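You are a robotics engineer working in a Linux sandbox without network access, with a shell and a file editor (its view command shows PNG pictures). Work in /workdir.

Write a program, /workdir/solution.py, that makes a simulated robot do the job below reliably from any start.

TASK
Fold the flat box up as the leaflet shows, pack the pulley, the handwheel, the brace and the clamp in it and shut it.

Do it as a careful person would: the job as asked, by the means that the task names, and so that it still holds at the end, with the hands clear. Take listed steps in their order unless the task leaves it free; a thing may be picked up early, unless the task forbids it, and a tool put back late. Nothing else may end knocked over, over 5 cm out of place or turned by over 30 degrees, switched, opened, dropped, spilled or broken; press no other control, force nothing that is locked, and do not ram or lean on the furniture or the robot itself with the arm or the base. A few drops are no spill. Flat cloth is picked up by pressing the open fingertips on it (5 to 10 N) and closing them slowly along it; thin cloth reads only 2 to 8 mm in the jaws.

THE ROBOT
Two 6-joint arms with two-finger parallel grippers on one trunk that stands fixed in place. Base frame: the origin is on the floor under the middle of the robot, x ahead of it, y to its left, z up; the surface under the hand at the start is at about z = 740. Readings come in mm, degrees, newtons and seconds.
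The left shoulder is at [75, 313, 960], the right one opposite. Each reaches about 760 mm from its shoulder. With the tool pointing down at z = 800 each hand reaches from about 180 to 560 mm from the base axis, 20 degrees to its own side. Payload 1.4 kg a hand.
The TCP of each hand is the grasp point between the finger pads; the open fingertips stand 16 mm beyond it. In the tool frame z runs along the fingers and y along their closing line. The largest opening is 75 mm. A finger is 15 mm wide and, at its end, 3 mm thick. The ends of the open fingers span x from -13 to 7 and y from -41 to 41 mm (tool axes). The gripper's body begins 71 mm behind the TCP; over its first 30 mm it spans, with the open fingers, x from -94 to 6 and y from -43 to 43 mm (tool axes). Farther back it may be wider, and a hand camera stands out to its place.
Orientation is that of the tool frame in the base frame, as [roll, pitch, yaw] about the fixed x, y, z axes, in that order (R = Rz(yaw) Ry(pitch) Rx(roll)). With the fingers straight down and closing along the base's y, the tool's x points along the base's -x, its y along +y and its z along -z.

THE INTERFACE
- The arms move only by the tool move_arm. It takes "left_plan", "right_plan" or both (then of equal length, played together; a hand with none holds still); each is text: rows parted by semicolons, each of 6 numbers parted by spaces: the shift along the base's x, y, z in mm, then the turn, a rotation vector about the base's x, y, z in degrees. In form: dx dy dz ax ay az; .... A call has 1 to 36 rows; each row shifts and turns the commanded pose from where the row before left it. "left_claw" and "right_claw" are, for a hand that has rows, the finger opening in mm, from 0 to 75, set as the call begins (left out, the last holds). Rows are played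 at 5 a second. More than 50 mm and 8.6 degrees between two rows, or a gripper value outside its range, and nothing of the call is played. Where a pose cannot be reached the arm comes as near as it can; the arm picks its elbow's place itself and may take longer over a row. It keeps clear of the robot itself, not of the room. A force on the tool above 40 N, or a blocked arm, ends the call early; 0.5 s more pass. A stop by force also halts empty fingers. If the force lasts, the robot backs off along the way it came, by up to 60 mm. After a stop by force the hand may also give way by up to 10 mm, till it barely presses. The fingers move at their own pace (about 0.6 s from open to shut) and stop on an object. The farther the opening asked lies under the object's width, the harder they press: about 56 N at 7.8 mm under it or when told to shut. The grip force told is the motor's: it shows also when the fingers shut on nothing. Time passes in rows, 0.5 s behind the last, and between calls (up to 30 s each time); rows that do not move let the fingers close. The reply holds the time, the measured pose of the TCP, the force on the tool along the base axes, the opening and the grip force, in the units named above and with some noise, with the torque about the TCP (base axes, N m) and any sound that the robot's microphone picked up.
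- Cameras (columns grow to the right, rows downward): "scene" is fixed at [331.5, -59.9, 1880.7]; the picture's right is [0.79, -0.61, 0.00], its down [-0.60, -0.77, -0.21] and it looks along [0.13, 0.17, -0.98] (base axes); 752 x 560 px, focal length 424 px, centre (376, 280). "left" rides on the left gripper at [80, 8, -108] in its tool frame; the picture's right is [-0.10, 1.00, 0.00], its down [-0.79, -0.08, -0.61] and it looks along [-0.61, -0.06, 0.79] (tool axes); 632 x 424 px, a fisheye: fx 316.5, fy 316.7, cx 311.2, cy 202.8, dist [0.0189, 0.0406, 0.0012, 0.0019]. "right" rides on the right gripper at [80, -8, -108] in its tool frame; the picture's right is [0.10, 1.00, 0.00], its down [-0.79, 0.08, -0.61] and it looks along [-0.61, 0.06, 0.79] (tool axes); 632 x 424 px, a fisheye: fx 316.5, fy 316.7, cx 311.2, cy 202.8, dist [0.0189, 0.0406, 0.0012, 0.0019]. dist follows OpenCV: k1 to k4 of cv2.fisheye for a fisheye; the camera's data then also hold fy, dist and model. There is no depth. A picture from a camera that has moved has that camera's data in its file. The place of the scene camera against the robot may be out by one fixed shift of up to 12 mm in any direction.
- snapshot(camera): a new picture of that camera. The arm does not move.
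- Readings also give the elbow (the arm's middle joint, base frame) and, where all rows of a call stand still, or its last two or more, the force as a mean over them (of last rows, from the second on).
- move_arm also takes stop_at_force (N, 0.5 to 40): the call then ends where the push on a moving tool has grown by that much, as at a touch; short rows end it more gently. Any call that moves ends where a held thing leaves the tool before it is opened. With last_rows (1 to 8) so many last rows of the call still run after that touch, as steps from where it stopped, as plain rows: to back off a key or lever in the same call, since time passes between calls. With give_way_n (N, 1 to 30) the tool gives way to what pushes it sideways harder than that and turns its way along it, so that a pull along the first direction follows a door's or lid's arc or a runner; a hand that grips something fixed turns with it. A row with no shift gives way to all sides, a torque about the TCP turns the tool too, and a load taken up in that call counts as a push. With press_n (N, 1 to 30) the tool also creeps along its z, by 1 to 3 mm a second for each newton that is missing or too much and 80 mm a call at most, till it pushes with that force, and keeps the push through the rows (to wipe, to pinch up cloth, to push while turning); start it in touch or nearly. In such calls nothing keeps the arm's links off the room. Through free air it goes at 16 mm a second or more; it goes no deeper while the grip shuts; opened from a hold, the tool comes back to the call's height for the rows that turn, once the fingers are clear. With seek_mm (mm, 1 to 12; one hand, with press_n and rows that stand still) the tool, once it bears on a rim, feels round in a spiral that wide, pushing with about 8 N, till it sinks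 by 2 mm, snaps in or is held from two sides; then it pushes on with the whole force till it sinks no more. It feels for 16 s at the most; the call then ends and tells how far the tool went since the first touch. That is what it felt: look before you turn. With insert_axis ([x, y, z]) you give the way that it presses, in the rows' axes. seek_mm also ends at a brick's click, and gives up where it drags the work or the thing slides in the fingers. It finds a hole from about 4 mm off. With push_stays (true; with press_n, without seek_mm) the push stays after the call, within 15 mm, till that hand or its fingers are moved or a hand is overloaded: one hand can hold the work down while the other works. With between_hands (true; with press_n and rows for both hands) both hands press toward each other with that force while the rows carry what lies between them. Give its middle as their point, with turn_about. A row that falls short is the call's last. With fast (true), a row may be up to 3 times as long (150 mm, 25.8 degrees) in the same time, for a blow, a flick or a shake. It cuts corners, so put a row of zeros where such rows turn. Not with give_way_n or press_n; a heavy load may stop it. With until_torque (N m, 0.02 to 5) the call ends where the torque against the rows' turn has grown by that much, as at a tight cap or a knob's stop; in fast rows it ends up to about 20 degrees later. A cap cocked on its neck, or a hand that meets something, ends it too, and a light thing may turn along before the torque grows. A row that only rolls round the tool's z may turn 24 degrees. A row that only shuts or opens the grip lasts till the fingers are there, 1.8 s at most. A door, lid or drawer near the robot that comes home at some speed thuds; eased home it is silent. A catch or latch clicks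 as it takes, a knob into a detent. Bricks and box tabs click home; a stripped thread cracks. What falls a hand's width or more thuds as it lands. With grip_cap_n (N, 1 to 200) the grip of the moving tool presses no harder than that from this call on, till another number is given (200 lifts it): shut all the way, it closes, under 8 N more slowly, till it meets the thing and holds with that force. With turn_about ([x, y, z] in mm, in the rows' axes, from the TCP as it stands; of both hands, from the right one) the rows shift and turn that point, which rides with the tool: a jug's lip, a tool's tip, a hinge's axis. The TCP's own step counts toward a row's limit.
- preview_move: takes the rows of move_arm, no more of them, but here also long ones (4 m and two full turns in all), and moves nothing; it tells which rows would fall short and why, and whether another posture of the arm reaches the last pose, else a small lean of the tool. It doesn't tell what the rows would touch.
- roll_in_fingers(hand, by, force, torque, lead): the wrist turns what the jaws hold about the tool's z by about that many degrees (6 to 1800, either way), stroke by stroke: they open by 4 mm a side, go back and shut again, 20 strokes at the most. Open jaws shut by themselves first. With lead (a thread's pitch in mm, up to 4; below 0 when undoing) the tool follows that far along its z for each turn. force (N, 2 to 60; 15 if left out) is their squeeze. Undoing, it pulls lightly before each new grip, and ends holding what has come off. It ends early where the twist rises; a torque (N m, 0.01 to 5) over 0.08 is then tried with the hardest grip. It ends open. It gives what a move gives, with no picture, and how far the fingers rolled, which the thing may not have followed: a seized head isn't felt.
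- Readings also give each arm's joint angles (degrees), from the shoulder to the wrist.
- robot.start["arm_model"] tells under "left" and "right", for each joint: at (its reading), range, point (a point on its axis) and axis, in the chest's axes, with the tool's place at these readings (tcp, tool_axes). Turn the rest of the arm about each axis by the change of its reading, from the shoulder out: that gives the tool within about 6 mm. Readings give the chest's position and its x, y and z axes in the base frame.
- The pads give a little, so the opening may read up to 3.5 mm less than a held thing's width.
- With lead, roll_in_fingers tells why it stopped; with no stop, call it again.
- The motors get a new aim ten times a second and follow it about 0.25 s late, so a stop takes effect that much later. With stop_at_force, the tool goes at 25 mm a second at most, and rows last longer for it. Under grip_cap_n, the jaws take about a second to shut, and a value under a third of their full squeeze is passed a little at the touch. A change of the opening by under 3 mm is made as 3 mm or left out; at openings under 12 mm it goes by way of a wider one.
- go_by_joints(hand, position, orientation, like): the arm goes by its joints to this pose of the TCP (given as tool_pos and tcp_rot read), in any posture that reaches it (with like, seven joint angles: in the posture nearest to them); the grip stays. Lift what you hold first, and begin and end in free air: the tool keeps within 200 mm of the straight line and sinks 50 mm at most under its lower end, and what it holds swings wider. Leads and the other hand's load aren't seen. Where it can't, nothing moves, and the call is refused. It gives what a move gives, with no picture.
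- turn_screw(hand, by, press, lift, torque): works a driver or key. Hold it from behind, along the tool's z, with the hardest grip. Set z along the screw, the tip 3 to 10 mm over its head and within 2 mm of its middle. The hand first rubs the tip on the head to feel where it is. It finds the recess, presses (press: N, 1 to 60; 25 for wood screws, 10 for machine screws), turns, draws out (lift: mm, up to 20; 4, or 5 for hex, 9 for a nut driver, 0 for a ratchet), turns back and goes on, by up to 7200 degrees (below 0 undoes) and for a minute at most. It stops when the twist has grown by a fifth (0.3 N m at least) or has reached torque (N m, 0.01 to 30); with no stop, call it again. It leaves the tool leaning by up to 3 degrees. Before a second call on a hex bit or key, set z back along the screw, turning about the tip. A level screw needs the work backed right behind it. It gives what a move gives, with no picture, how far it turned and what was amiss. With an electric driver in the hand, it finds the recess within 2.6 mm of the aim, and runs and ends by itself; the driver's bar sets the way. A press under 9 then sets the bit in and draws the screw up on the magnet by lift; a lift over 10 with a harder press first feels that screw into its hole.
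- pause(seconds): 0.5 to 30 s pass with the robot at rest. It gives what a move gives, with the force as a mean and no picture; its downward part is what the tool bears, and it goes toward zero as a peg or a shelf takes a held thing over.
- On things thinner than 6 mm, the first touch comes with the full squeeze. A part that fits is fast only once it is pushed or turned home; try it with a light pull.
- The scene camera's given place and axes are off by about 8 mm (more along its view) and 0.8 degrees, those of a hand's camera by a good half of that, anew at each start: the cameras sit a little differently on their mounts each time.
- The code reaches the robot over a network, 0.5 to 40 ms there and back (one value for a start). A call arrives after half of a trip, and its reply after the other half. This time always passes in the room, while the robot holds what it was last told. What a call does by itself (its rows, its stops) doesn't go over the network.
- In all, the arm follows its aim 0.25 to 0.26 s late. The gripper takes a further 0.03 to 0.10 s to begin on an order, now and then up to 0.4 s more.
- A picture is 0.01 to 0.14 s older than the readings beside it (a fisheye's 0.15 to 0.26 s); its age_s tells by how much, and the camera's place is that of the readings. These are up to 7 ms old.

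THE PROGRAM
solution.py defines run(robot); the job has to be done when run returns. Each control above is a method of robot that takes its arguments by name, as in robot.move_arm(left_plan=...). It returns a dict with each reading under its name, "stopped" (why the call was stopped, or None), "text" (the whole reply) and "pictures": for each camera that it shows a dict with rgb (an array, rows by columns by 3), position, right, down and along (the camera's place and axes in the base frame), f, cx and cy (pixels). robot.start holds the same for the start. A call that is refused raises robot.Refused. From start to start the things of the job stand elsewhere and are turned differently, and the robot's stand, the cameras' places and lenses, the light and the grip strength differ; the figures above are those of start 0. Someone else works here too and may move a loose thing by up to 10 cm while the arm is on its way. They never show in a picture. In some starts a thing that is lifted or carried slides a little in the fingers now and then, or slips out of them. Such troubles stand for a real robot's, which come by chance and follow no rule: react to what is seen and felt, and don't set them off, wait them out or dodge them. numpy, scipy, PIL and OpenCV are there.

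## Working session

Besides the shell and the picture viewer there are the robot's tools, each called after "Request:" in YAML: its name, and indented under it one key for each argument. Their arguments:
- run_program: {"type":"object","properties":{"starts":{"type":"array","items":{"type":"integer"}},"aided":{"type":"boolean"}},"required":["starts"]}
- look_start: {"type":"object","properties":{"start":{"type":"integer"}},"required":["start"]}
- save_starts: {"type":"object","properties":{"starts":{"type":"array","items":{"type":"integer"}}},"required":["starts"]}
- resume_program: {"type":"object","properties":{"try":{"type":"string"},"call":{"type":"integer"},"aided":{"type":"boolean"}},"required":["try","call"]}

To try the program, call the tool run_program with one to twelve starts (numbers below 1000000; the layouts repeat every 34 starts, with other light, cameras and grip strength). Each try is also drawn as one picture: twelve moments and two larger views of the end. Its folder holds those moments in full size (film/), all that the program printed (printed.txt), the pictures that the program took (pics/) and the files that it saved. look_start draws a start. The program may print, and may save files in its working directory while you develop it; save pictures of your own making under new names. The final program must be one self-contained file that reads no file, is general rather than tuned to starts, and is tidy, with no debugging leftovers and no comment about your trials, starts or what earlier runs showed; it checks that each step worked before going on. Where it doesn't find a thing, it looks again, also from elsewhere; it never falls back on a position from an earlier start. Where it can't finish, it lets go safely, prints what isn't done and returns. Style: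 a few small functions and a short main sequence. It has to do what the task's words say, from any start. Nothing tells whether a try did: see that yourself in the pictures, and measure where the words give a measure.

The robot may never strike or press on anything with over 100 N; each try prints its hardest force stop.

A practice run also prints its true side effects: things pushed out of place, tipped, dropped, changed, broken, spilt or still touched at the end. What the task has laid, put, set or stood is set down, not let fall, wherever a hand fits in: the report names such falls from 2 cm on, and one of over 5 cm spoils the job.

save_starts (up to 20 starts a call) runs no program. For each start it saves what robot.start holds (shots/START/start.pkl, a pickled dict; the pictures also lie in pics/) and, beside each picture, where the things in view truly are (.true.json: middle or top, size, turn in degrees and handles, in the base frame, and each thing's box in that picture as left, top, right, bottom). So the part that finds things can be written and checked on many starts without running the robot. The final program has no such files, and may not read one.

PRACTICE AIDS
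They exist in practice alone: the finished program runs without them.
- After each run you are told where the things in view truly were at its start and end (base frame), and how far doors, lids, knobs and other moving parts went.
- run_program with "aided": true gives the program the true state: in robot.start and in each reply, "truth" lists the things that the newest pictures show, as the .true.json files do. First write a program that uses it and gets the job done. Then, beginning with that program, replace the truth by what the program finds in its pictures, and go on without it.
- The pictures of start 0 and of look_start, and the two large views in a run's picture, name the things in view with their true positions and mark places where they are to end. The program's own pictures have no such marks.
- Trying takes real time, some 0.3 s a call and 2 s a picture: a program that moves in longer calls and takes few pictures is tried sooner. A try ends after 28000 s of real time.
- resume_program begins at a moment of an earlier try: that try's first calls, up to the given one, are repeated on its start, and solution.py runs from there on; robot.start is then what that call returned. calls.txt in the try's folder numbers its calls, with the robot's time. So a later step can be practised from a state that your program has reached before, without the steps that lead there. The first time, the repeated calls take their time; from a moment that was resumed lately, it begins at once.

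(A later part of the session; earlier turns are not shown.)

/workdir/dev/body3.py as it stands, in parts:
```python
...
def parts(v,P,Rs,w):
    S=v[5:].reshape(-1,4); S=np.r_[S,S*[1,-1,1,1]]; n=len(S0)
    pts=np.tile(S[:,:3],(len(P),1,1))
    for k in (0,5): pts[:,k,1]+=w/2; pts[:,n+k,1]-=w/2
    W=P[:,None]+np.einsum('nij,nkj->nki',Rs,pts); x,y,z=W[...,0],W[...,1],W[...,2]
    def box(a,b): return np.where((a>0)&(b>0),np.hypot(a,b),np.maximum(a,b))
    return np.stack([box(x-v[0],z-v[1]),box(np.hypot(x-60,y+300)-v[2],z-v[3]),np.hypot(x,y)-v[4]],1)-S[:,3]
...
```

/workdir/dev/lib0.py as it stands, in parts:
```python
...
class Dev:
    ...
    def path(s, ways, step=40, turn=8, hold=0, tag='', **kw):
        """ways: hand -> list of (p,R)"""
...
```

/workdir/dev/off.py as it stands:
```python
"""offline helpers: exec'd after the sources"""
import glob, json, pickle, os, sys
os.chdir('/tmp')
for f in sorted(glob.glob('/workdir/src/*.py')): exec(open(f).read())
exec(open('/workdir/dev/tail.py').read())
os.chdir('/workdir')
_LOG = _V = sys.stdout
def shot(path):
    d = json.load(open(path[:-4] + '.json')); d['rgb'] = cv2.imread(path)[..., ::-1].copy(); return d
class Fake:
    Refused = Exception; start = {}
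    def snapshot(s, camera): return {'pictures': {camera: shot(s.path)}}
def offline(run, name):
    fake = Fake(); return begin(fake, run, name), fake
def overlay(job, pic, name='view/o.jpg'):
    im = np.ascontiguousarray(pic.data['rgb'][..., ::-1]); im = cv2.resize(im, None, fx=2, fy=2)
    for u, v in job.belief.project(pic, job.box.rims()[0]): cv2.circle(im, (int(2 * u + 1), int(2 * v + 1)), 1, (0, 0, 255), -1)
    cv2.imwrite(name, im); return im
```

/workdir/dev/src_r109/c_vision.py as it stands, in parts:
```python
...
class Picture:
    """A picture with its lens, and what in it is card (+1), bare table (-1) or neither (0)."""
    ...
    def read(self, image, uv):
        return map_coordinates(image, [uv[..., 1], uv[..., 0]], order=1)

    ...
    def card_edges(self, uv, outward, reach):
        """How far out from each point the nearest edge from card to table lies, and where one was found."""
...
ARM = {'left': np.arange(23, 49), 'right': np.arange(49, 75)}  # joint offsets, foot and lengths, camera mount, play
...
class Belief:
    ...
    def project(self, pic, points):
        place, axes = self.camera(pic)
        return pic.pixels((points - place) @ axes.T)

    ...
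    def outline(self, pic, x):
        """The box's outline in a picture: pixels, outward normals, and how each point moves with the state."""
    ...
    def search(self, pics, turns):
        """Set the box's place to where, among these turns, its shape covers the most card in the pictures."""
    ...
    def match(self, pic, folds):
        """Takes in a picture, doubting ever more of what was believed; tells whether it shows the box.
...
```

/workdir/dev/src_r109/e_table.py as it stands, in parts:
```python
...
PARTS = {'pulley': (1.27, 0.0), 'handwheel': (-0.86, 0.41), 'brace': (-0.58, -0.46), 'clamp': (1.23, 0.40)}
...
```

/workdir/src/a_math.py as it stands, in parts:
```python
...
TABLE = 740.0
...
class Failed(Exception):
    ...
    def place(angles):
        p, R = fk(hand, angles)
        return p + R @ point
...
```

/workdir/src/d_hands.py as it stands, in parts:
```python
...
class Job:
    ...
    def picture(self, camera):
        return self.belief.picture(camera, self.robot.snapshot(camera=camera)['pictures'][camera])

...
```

View /workdir/view/o.jpg

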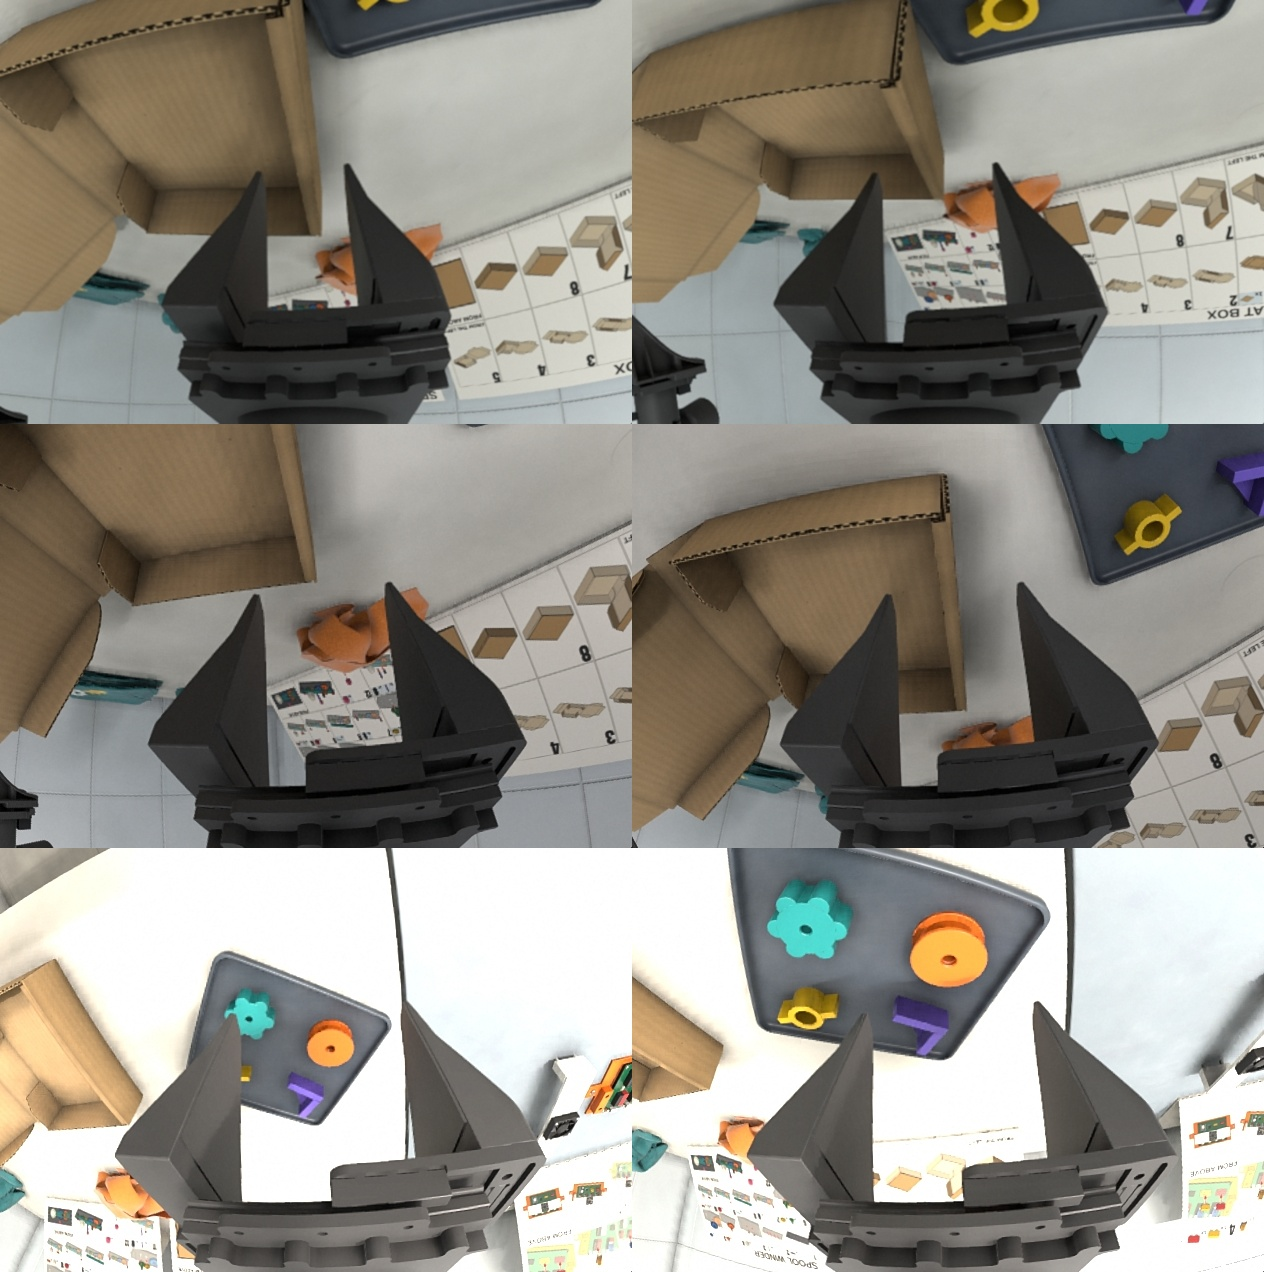

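```bash
cd /workdir; cat > dev/c1.py <<'EOF'
exec(open('/workdir/dev/off.py').read())
np.set_printoptions(precision=2)
# colours of the parts in the left camera, by run
for d in sorted(glob.glob('runs/113_start*')+glob.glob('runs/109_start*')+glob.glob('runs/10[45]_start*')):
    try: job,fake=offline(d[5:],'press rim')
    except Exception: continue
    T=job.robot.T; n=job.robot.n
    fs=[f for f in sorted(glob.glob(d+'/pics/*_left.png'))]
    for f in fs:
        pic=Picture('left',shot(f),job.belief.white['left'])
        c=np.array(T['pulley']['centre'])+[0,0,8]
        if np.linalg.norm(pic.place-c)<215 and int(f.split('/')[-1][:3])>n: break
    else: continue
    out=[]
    for part in PARTS:
        off=np.array([0.,0,0])+(np.r_[job.belief.x[:2]-job.robot.place()[:2],0] if hasattr(job.robot,'new') else 0)
        uv=job.belief.project(pic,np.array([np.array([*job.parts[part],TABLE+20])])) [0].astype(int)
        u,v=uv; 
        if not(25<u<600 and 25<v<300): out.append(part[:3]+' -'); continue
        col=pic.colour[v-25:v+25,u-25:u+25].reshape(-1,2); rgb=pic.data['rgb'][v-25:v+25,u-25:u+25].reshape(-1,3)
        m=(col*[1,2])@(np.array(PARTS[part])*[1,2]); m=m>0.5*np.percentile(m,97)
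        out.append('%s %s %s'%(part[:3],np.median(rgb[m],0).astype(int),np.median(col[m],0)))
    print(d[5:],job.belief.white['left'],' '.join(out))
EOF
python3 dev/c1.py 2>&1 | cut -c1-200
```

```text
104_start0 [0.06 0.01] pul [156  74  29] [1.52 0.06] han - bra [43 33 80] [-0.62 -0.5 ] cla -
104_start1 [0.14 0.  ] pul - han - bra - cla -
104_start13 [0.02 0.03] pul [199 102  42] [1.46 0.06] han [ 43 127 126] [-1.04  0.49] bra - cla -
104_start17 [-0.02  0.01] pul - han - bra - cla -
104_start22 [0.09 0.02] pul - han - bra - cla -
104_start24 [0.01 0.02] pul [185  95  41] [1.46 0.05] han - bra [42 35 79] [-0.6  -0.49] cla [105  86  11] [1.94 0.76]
104_start5 [0.02 0.02] pul - han - bra - cla -
104_start8 [-0.02  0.02] pul - han - bra - cla -
105_start37 [0.02 0.  ] pul [167  81  34] [1.49 0.05] han - bra [50 40 98] [-0.63 -0.52] cla -
105_start44 [0.   0.04] pul - han - bra - cla -
105_start48 [0.11 0.05] pul - han - bra - cla -
105_start56 [0.09 0.02] pul - han - bra - cla -
105_start67 [0.09 0.03] pul - han - bra - cla -
109_start112 [0.1  0.02] pul - han - bra - cla -
109_start123 [0.05 0.03] pul - han - bra - cla -
109_start60 [0.05 0.01] pul [200  99  41] [1.44 0.06] han [37 88 88] [-0.87  0.4 ] bra [41 32 76] [-0.61 -0.52] cla [71 56  6] [1.86 0.72]
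109_start69 [ 0.09 -0.  ] pul - han - bra - cla -
109_start74 [0.07 0.03] pul - han - bra - cla -
109_start76 [0.15 0.03] pul - han - bra - cla -
109_start77 [0.04 0.04] pul - han - bra - cla -
109_start92 [0.08 0.01] pul [163  79  32] [1.47 0.05] han - bra [34 26 63] [-0.63 -0.53] cla [100  77   8] [1.94 0.74]
113_start206 [0.1  0.03] pul - han - bra - cla -
113_start208 [0.19 0.03] pul [253 121  43] [1.51 0.1 ] han [41 88 79] [-0.83  0.4 ] bra [ 83  66 116] [-0.57 -0.46] cla [70 52  5] [1.84 0.71]
113_start211 [0. 0.] pul [254 188  78] [1.15 0.27] han [ 79 217 207] [-0.94  0.52] bra [ 63  50 105] [-0.46 -0.4 ] cla [148 117  23] [1.69 0.63]
113_start215 [0.14 0.01] pul [217 101  39] [1.49 0.06] han - bra [55 41 95] [-0.63 -0.53] cla -
113_start216 [0.15 0.04] pul [221 109  41] [1.47 0.08] han [ 49 136 124] [-1.02  0.49] bra [47 36 75] [-0.58 -0.48] cla [85 65  6] [2.   0.78]
113_start219 [-0.03  0.02] pul [169  87  37] [1.46 0.05] han - bra [35 30 70] [-0.61 -0.48] cla [112  93  15] [1.73 0.66]
113_start220 [0.11 0.03] pul [196  95  35] [1.54 0.08] han - bra [ 60  47 104] [-0.61 -0.5 ] cla [103  77   7] [1.87 0.72]
113_start223 [0.01 0.01] pul [201 102  44] [1.42 0.05] han [36 85 86] [-0.86  0.4 ] bra [39 31 75] [-0.6  -0.51] cla [88 69 10] [1.72 0.65]
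113_start233 [0.09 0.05] pul - han - bra - cla -
113_start236 [-0.05  0.05] pul - han - bra - cla -
```

```bash
cd /workdir; cat > dev/v1.py <<'EOF'
exec(open('/workdir/dev/off.py').read())
def marks(job,pic):
    b=job.belief; im=np.ascontiguousarray(pic.data['rgb'][..., ::-1]).copy()
    uv,outward,H=b.outline(pic,b.x); shift,found=pic.card_edges(uv,outward,np.full(len(uv),3.5))
    inside, outside, blue_in, blue_out = (pic.read(layer, uv + k * outward) for layer in (pic.kind, pic.blue) for k in (-3, 4))
    telling = (inside != 0) & (outside != 0) & ((inside < 0) | (outside > 0) | (blue_out > blue_in + 12))
    for (u,v),s,f,t in zip(uv,shift,found,telling):
        cv2.circle(im,(int(u+.5),int(v+.5)),2,(0,200,0) if f and abs(s)<1.5 else (0,0,255) if t else (255,100,0),-1)
    k=np.dstack([(pic.kind*100+128).astype(np.uint8)]*3)
    return np.hstack([im,k])
if __name__=='__main__' and len(sys.argv)>3:
    job,fake=offline(sys.argv[1],sys.argv[2]); out=[]
    for n in sys.argv[3:]:
        fake.path=glob.glob('runs/%s/pics/%s_*.png'%(sys.argv[1],n))[0]; cam=fake.path.split('_')[-1][:-4]
        pic=job.picture(cam)
        if cam=='scene': job.belief.search([pic],range(0,360,3))
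        x0=job.belief.x.copy(); ok=job.belief.match(pic,{}); print(n,ok,job.belief.told,job.belief.x[:3],job.belief.x[ARM['left']][:20])
        if cam!='scene': out.append(marks(job,pic))
    cv2.imwrite('view/o.jpg',np.vstack(out))
EOF
python3 dev/v1.py 113_start224 'fold wing near wing' 365 370 372; grep " look " runs/113_start224/moves.txt | cut -c1-150 | awk '$1<316' | tail -32
```

```text
365 True 0.94/0.5 [466.5 -88.5 131.2] [  1.4  -0.2  -0.1  -5.9   3.9   4.4 -10.   -0.2   1.8   0.2  -0.1   0.   -1.1  -0.6  -2.5  -5.3   3.2  -0.    0.2  -0.3]
370 True 1.00/0.5 [460.8 -86.  131.3] [  1.3  -0.2  -0.2  -5.9   3.9   4.4 -10.    0.    1.8   0.2  -0.1  -0.1  -1.1  -0.6  -2.5  -5.3   3.2  -0.    0.2  -0.3]
372 False 0.42/3 [460.8 -86.  131.3] [  1.3  -0.2  -0.2  -5.9   3.9   4.4 -10.    0.    1.8   0.2  -0.1  -0.1  -1.1  -0.6  -2.5  -5.3   3.2  -0.    0.2  -0.3]
96 look right 1.00/0.5 [ 412.6 -199.3  180.8] err [11.4 -1.1 -0.6] 
99 look left 0.97/0.5 [ 415.3 -199.9  180.5] err [14.1 -1.7 -0.9] 
102 look right 0.97/0.5 [ 413.6 -200.3  180.5] err [11.4 -0.3 -0.7] 
131 look right 0.99/0.5 [ 415.7 -202.1  181.8] err [ 9.1  0.9 -0.6] 
133 look right 0.88/0.5 [ 416.6 -202.3  181.9] err [10.   0.7 -0.5] 
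139 look right 0.99/0.5 [ 364.8 -221.9  180.3] err [ 8.  -3.1 -0.5] 
142 look left 0.94/0.5 [ 366.7 -225.5  179.8] err [ 9.7 -6.5 -1.2] 
145 look right 0.87/0.5 [ 366.6 -226.   179.7] err [ 9.  -3.4 -0.6] 
156 look left 1.00/0.5 [ 367.  -229.8  179.1] err [ 9.  -4.8 -0.9] 
159 look right 0.90/0.5 [ 367.5 -229.6  179. ] err [ 9.1 -2.6 -0.8] 
170 look left 1.00/0.5 [ 369.5 -232.8  178.8] err [11.  -4.8 -1.1] {'near front ear': (83, 86)}
173 look right 0.88/0.5 [ 369.  -233.6  178.7] err [ 8.8 -1.6 -0.6] {'near front ear': (83, 86)}
184 look left 1.00/0.5 [ 370.  -238.3  178.5] err [ 9.7 -5.3 -0.9] {'near front ear': (82, 86)}
187 look right 0.92/0.5 [ 370.9 -238.3  178.7] err [ 9.1 -2.3 -0.7] {'near front ear': (82, 86)}
197 look right 0.97/0.5 [ 370.9 -238.2  178.8] err [ 9.1 -1.2 -0.6] 
201 look left 0.99/0.5 [ 372.2 -241.3  178.4] err [10.8 -4.3 -0.5] {'near side': (81, 90)}
212 look left 0.97/0.5 [ 375.4 -243.   177.7] err [12.4 -3.  -1.3] 
215 look right 0.95/0.5 [ 374.3 -243.6  177.8] err [11.5 -3.6 -0.9] 
221 look right 0.88/0.5 [357.5 -78.7 179.9] err [10.1  0.3 -1.2] 
223 look right 0.95/0.5 [358.5 -78.7 180.1] err [11.1  0.4 -1. ] 
227 look left 0.96/0.5 [358.2 -78.8 180.2] err [11.1  0.2 -0.4] {'near side': (81, 90)}
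253 look left 0.91/0.5 [361.4 -82.8 179.9] err [13.2 -3.6 -0.9] 
255 look left 1.00/0.5 [361.  -83.6 179.8] err [12.8 -4.4 -1. ] 
259 look right 0.87/0.5 [361.1 -83.3 180. ] err [13.3 -4.  -0.8] 
271 look right 0.96/0.5 [361.  -83.  179.9] err [13.  -3.  -1.1] 
274 look left 0.94/0.5 [361.8 -83.5 179.8] err [13.4 -3.5 -1. ] 
280 look left 0.97/0.5 [455.3 -78.5 130.9] err [15.9 -4.5 -0.9] 
282 look left 0.94/6 [465.1 -84.2 131. ] err [ 25.7 -10.2  -0.8] 
286 look right 0.99/0.5 [455.3 -80.2 131. ] err [14.3 -7.2 -1. ] 
298 look left 0.81/0.5 [456.4 -76.6 131.4] err [18. -5. -1.] 
302 look right 0.92/0.5 [456.9 -81.5 131.6] err [11.9 -4.5 -1.4] {'lid': (9, 13), 'far wing': (88, 91)}
315 look left 0.94/0.5 [466.5 -88.5 131.2] err [19.5 -7.5 -1.4] {'rim': (90, 86), 'lid': (9, 13), 'flap': (0, -4), 'far wing': (87, 91)}
```

View /workdir/view/o.jpg

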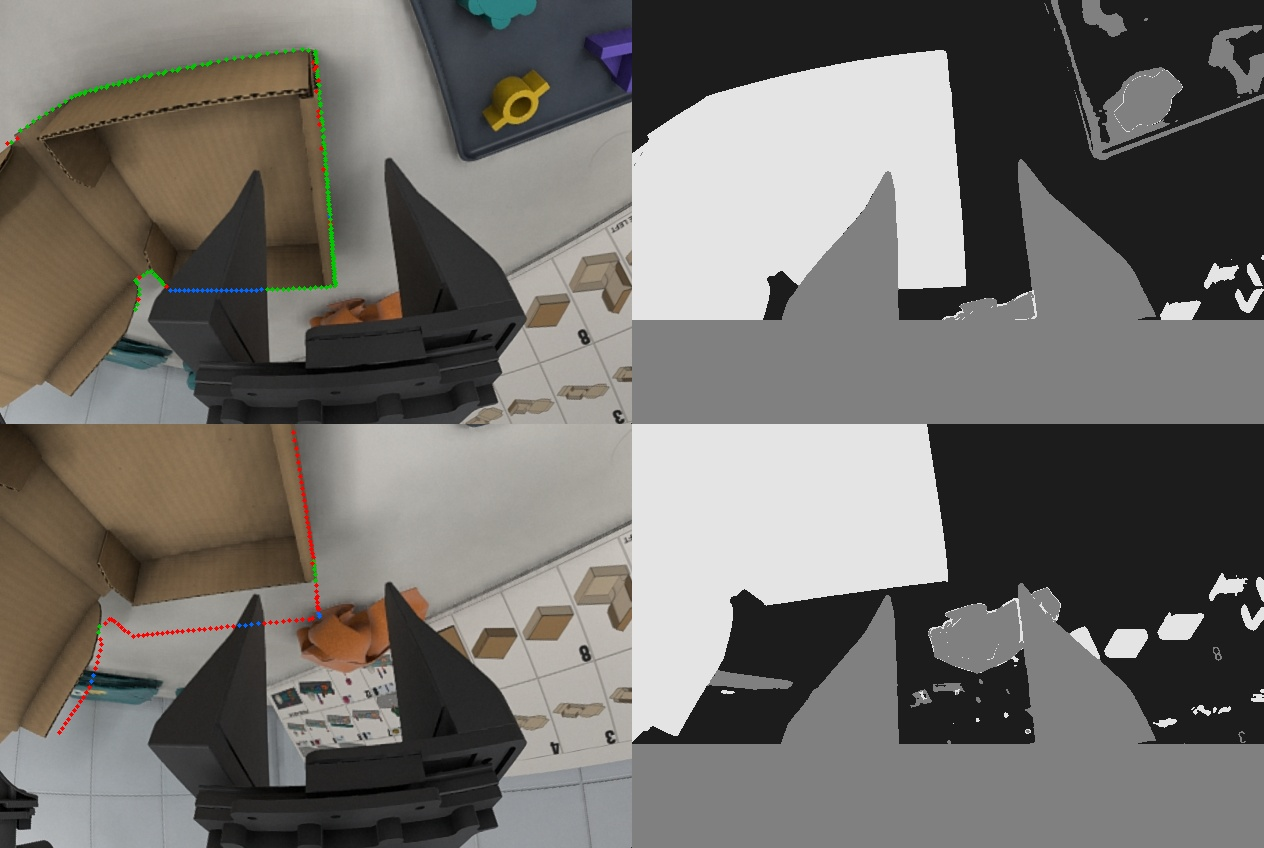

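```bash
cd /workdir && wc -l src/*.py && cat src/a_math.py src/b_box.py
```

```text
  127 src/a_math.py
   81 src/b_box.py
  287 src/c_vision.py
  227 src/d_hands.py
   64 src/e_table.py
  233 src/f_survey.py
  137 src/g_crease.py
  198 src/h_walls.py
  171 src/i_lid.py
  146 src/j_pack.py
   80 src/k_main.py
 1751 total
"""Folds the flat box, packs the four parts and shuts it.

Box frame: origin at the middle of the box's floor on the table, +y toward the lid, z up.
Lengths are in mm, angles in degrees, forces in N.
"""
import re
from contextlib import suppress
from itertools import chain, product
from typing import NamedTuple

import cv2
import numpy as np
from scipy.ndimage import map_coordinates
from scipy.spatial.transform import Rotation

X, Y, Z = np.eye(3)
TABLE = 740.0
SIDE = {'left': 1, 'right': -1}
OTHER = {'left': 'right', 'right': 'left'}
DOWN = np.diag([-1.0, 1.0, -1.0])


class Failed(Exception):
    """A step did not give what it should."""


def need(ok, what):
    if not ok:
        raise Failed(what)


# ---------------------------------------------------------------- geometry and arm model

def rot(axis, deg):
    x, y, z = axis
    K = np.array([[0, -z, y], [z, 0, -x], [-y, x, 0]]) / np.sqrt(x * x + y * y + z * z)
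    a = np.radians(deg)
    return np.eye(3) + np.sin(a) * K + (1 - np.cos(a)) * K @ K


def turned(v):
    a = np.linalg.norm(v)
    return rot(v, a) if a > 1e-9 else np.eye(3)


def rotvec(R):
    return np.degrees(Rotation.from_matrix(R).as_rotvec())


def wrap(deg):
    return (deg + 180) % 360 - 180


def upright(yaw):
    """The tool pointing down, its fingers closing along the direction yaw + 90."""
    return rot(Z, yaw) @ DOWN


WRIST_TO_TCP = np.array([44, 0, 166.3])
LOW = np.array([-148, -88, 16, -88, 2, -118])
HIGH = np.array([173, 118, 175, 88, 178, 118])
JOINT_STIFFNESS = np.array([333, 333, 333, 15, 15, 15.0])  # N m per radian


def fk(hand, q, err=np.zeros(8)):
    """TCP pose at joint angles q; err: shift and tilt of the arm's foot, errors of its lengths."""
    m = SIDE[hand]
    R = turned([err[3], err[4], 0]) @ rot(Z, -m * q[0])
    p = np.array([60, 300.0 * m, 919]) + err[:3] + R @ [20, 0, 41]
    R = R @ rot(Y, q[1])
    p = p + R @ [0, 0, 264 + err[5]]
    R = R @ rot(Y, q[2] - 90)
    p = p + R @ [245 + err[6], 0, 60]
    R = R @ rot(Y, q[3] - 90)
    p = p + R @ [0, 0, -74 - err[7]]
    R = R @ rot(X, m * (q[4] - 90)) @ rot(Z, m * q[5]) @ DOWN
    return p + R @ WRIST_TO_TCP, R


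def ik(hand, p, R):
    """Joint angles for a TCP pose, and the margin to the nearest limit (below 0: out of reach)."""
    m = SIDE[hand]
    w = p - R @ WRIST_TO_TCP - [60, 300 * m, 960]
    a = np.arctan2(w[1], w[0])
    L = rot(Z, -np.degrees(a)) @ R
    lean, tilt = np.arcsin(np.clip(L[1, 2], -1, 1)), np.arctan2(L[0, 2], -L[2, 2])
    r, z = np.hypot(w[0], w[1]) - 20 - 74 * np.sin(tilt), w[2] + 74 * np.cos(tilt)
    upper, fore, span = 264.0, np.hypot(245, 60), np.hypot(r, z)
    c = (span ** 2 - upper ** 2 - fore ** 2) / (2 * upper * fore)
    elbow = np.arccos(np.clip(c, -1, 1))
    q2 = np.arctan2(r, z) - np.arctan2(fore * np.sin(elbow), upper + fore * np.cos(elbow))
    q3 = elbow + np.arctan2(60, 245)
    B = (rot(Y, -np.degrees(tilt)) @ rot(X, np.degrees(lean)) @ DOWN).T @ L
    q = np.degrees([-m * a, q2, q3, np.pi - tilt - q2 - q3, np.pi / 2 + m * lean,
                    -m * np.arctan2(B[1, 0], B[0, 0])])
    return q, min(np.min(q - LOW), np.min(HIGH - q), upper + fore - span)


BULK = np.array([(0, 0, 16), (-47, 0, -25), (98, 0, -105), *product((-94, 6), (-43, 43), (-66, -100))])  # of a gripper
TRUNK_FRONT, TRUNK_TOP = 166.0, 862.0


def body_gap(hand, p, R):
    """How far the gripper is from the robot's trunk, shoulder and mast."""
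    x, y, z = (p + BULK @ R.T).T
    shoulder = np.maximum(np.hypot(x - 60, y - 300 * SIDE[hand]) - 72, z - 1120)
    return min(*np.maximum(x - TRUNK_FRONT, z - TRUNK_TOP), *shoulder, *np.hypot(x, y) - 90)


def leeway(hand, p, R):
    return min(ik(hand, p, R)[1], body_gap(hand, p, R))


def kept_clear(hand, p, R):
    """A pose, moved ahead as far as it takes to pass the robot's body."""
    ahead = next((x for x in range(0, 80, 5) if body_gap(hand, p + x * X, R) > 15), 0)
    return p + ahead * X, R


def jacobian(hand, q, point):
    """How a point of the tool moves with each joint, in m per radian."""
    def place(angles):
        p, R = fk(hand, angles)
        return p + R @ point
    here = place(q)
    return np.array([place(q + 0.01 * e) - here for e in np.eye(6)]).T / np.radians(10)


# ---------------------------------------------------------------- the box as hinged panels

def mirrored(points):
    return [(-x, y) for x, y in points[::-1]]


def whole(half):
    return half + mirrored(half)


# name: parent, a point on the hinge, the way the panel lies from it, outline (all on the flat blank)
PANELS = {
    'floor': (None, None, None, whole([(96.5, -84), (96.5, 84)])),
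    'front': ('floor', (0, -84), (0, -1), whole([(97.3, -132.5), (97.3, -84)])),
    'rim': ('front', (0, -132.5), (0, -1), whole([(94, -139), (94, -132.5)])),
    'inner': ('rim', (0, -139), (0, -1), whole([(37, -186), (38, -189), (68, -189), (69, -186), (91, -186), (94, -139)])),
    'back': ('floor', (0, 84), (0, 1), whole([(96.6, 84), (96.6, 132)])),
    'lid': ('back', (0, 132), (0, 1), whole([(93.5, 132), (93.5, 290)])),
    'flap': ('lid', (0, 290), (0, 1), whole([(87, 290), (75, 329.2)])),
}
for s, end, flip in ((1, 'near', list), (-1, 'far', mirrored)):
    PANELS.update({
        end + ' side': ('floor', (96.5 * s, 0), (s, 0), flip([(96.5, -81), (144.7, -81), (144.7, 81), (96.5, 81)])),
        end + ' front ear': (end + ' side', (120 * s, -81), (0, -1),
                             flip([(100.2, -81), (100.2, -139.8), (133.2, -139.9), (143, -120), (143, -81)])),
        end + ' back ear': (end + ' side', (120 * s, 81), (0, 1),
                            flip([(100.2, 81), (142.8, 81), (142.7, 118), (133, 136.2), (100.2, 136.2)])),
        end + ' wing': ('lid', (93.5 * s, 200), (s, 0),
                        flip([(93.5, 139), (103, 141), (113, 148), (122, 163), (132, 184), (131.6, 270), (93.5, 284)])),
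    })
FOLDS = list(PANELS)[1:]


def rim_samples(outline, gap=5.0):
    """Points along an outline, and the outline's direction at each."""
    points, ways = [], []
    for a, b in zip(np.array(outline, float), np.roll(outline, -1, 0)):
        length = np.linalg.norm(b - a)
        n = max(1, int(length / gap))
        points += [a + (b - a) * (k + 0.5) / n for k in range(n)]
        ways += [(b - a) / length] * n
    return np.c_[points, np.zeros(len(points))], np.c_[ways, np.zeros(len(ways))]


RIMS = {name: rim_samples(panel[3]) for name, panel in PANELS.items()}
OWNER = np.concatenate([[name] * len(RIMS[name][0]) for name in PANELS])


def carried_by(name):
    return [name] + [c for child, panel in PANELS.items() if panel[0] == name for c in carried_by(child)]


MOVES_WITH = {name: np.isin(OWNER, carried_by(name)) for name in FOLDS}


class Box:
    """The box's place and fold angles; called with a point of the box frame, it gives that in the base frame."""

    def __init__(self, state):
        self.centre, self.yaw = np.array([state[0], state[1], TABLE]), state[2]
        self.R = rot(Z, self.yaw)
        self.fold = dict(zip(FOLDS, state[3:]))
        self.frames, self.hinges = {'floor': (self(0, 0, 1.5), self.R)}, {}
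        for name in FOLDS:
            parent, point, way, _ = PANELS[name]
            origin, R = self.frames[parent]
            point, axis = np.array([*point, 0.0]), np.array([way[1], -way[0], 0.0])
            Q = rot(axis, self.fold[name])
            self.frames[name] = origin + R @ (point - Q @ point), R @ Q
            self.hinges[name] = origin + R @ point, R @ axis

    def __call__(self, x, y, z):
        return self.centre + self.R @ [x, y, z]

    def rims(self):
        """Points on all panels' rims, with the rim's direction and the panel's normal at each."""
        parts = [(origin + RIMS[name][0] @ R.T, RIMS[name][1] @ R.T, np.tile(R[:, 2], (len(RIMS[name][0]), 1)))
                 for name, (origin, R) in self.frames.items()]
        return [np.concatenate(part) for part in zip(*parts)]
```

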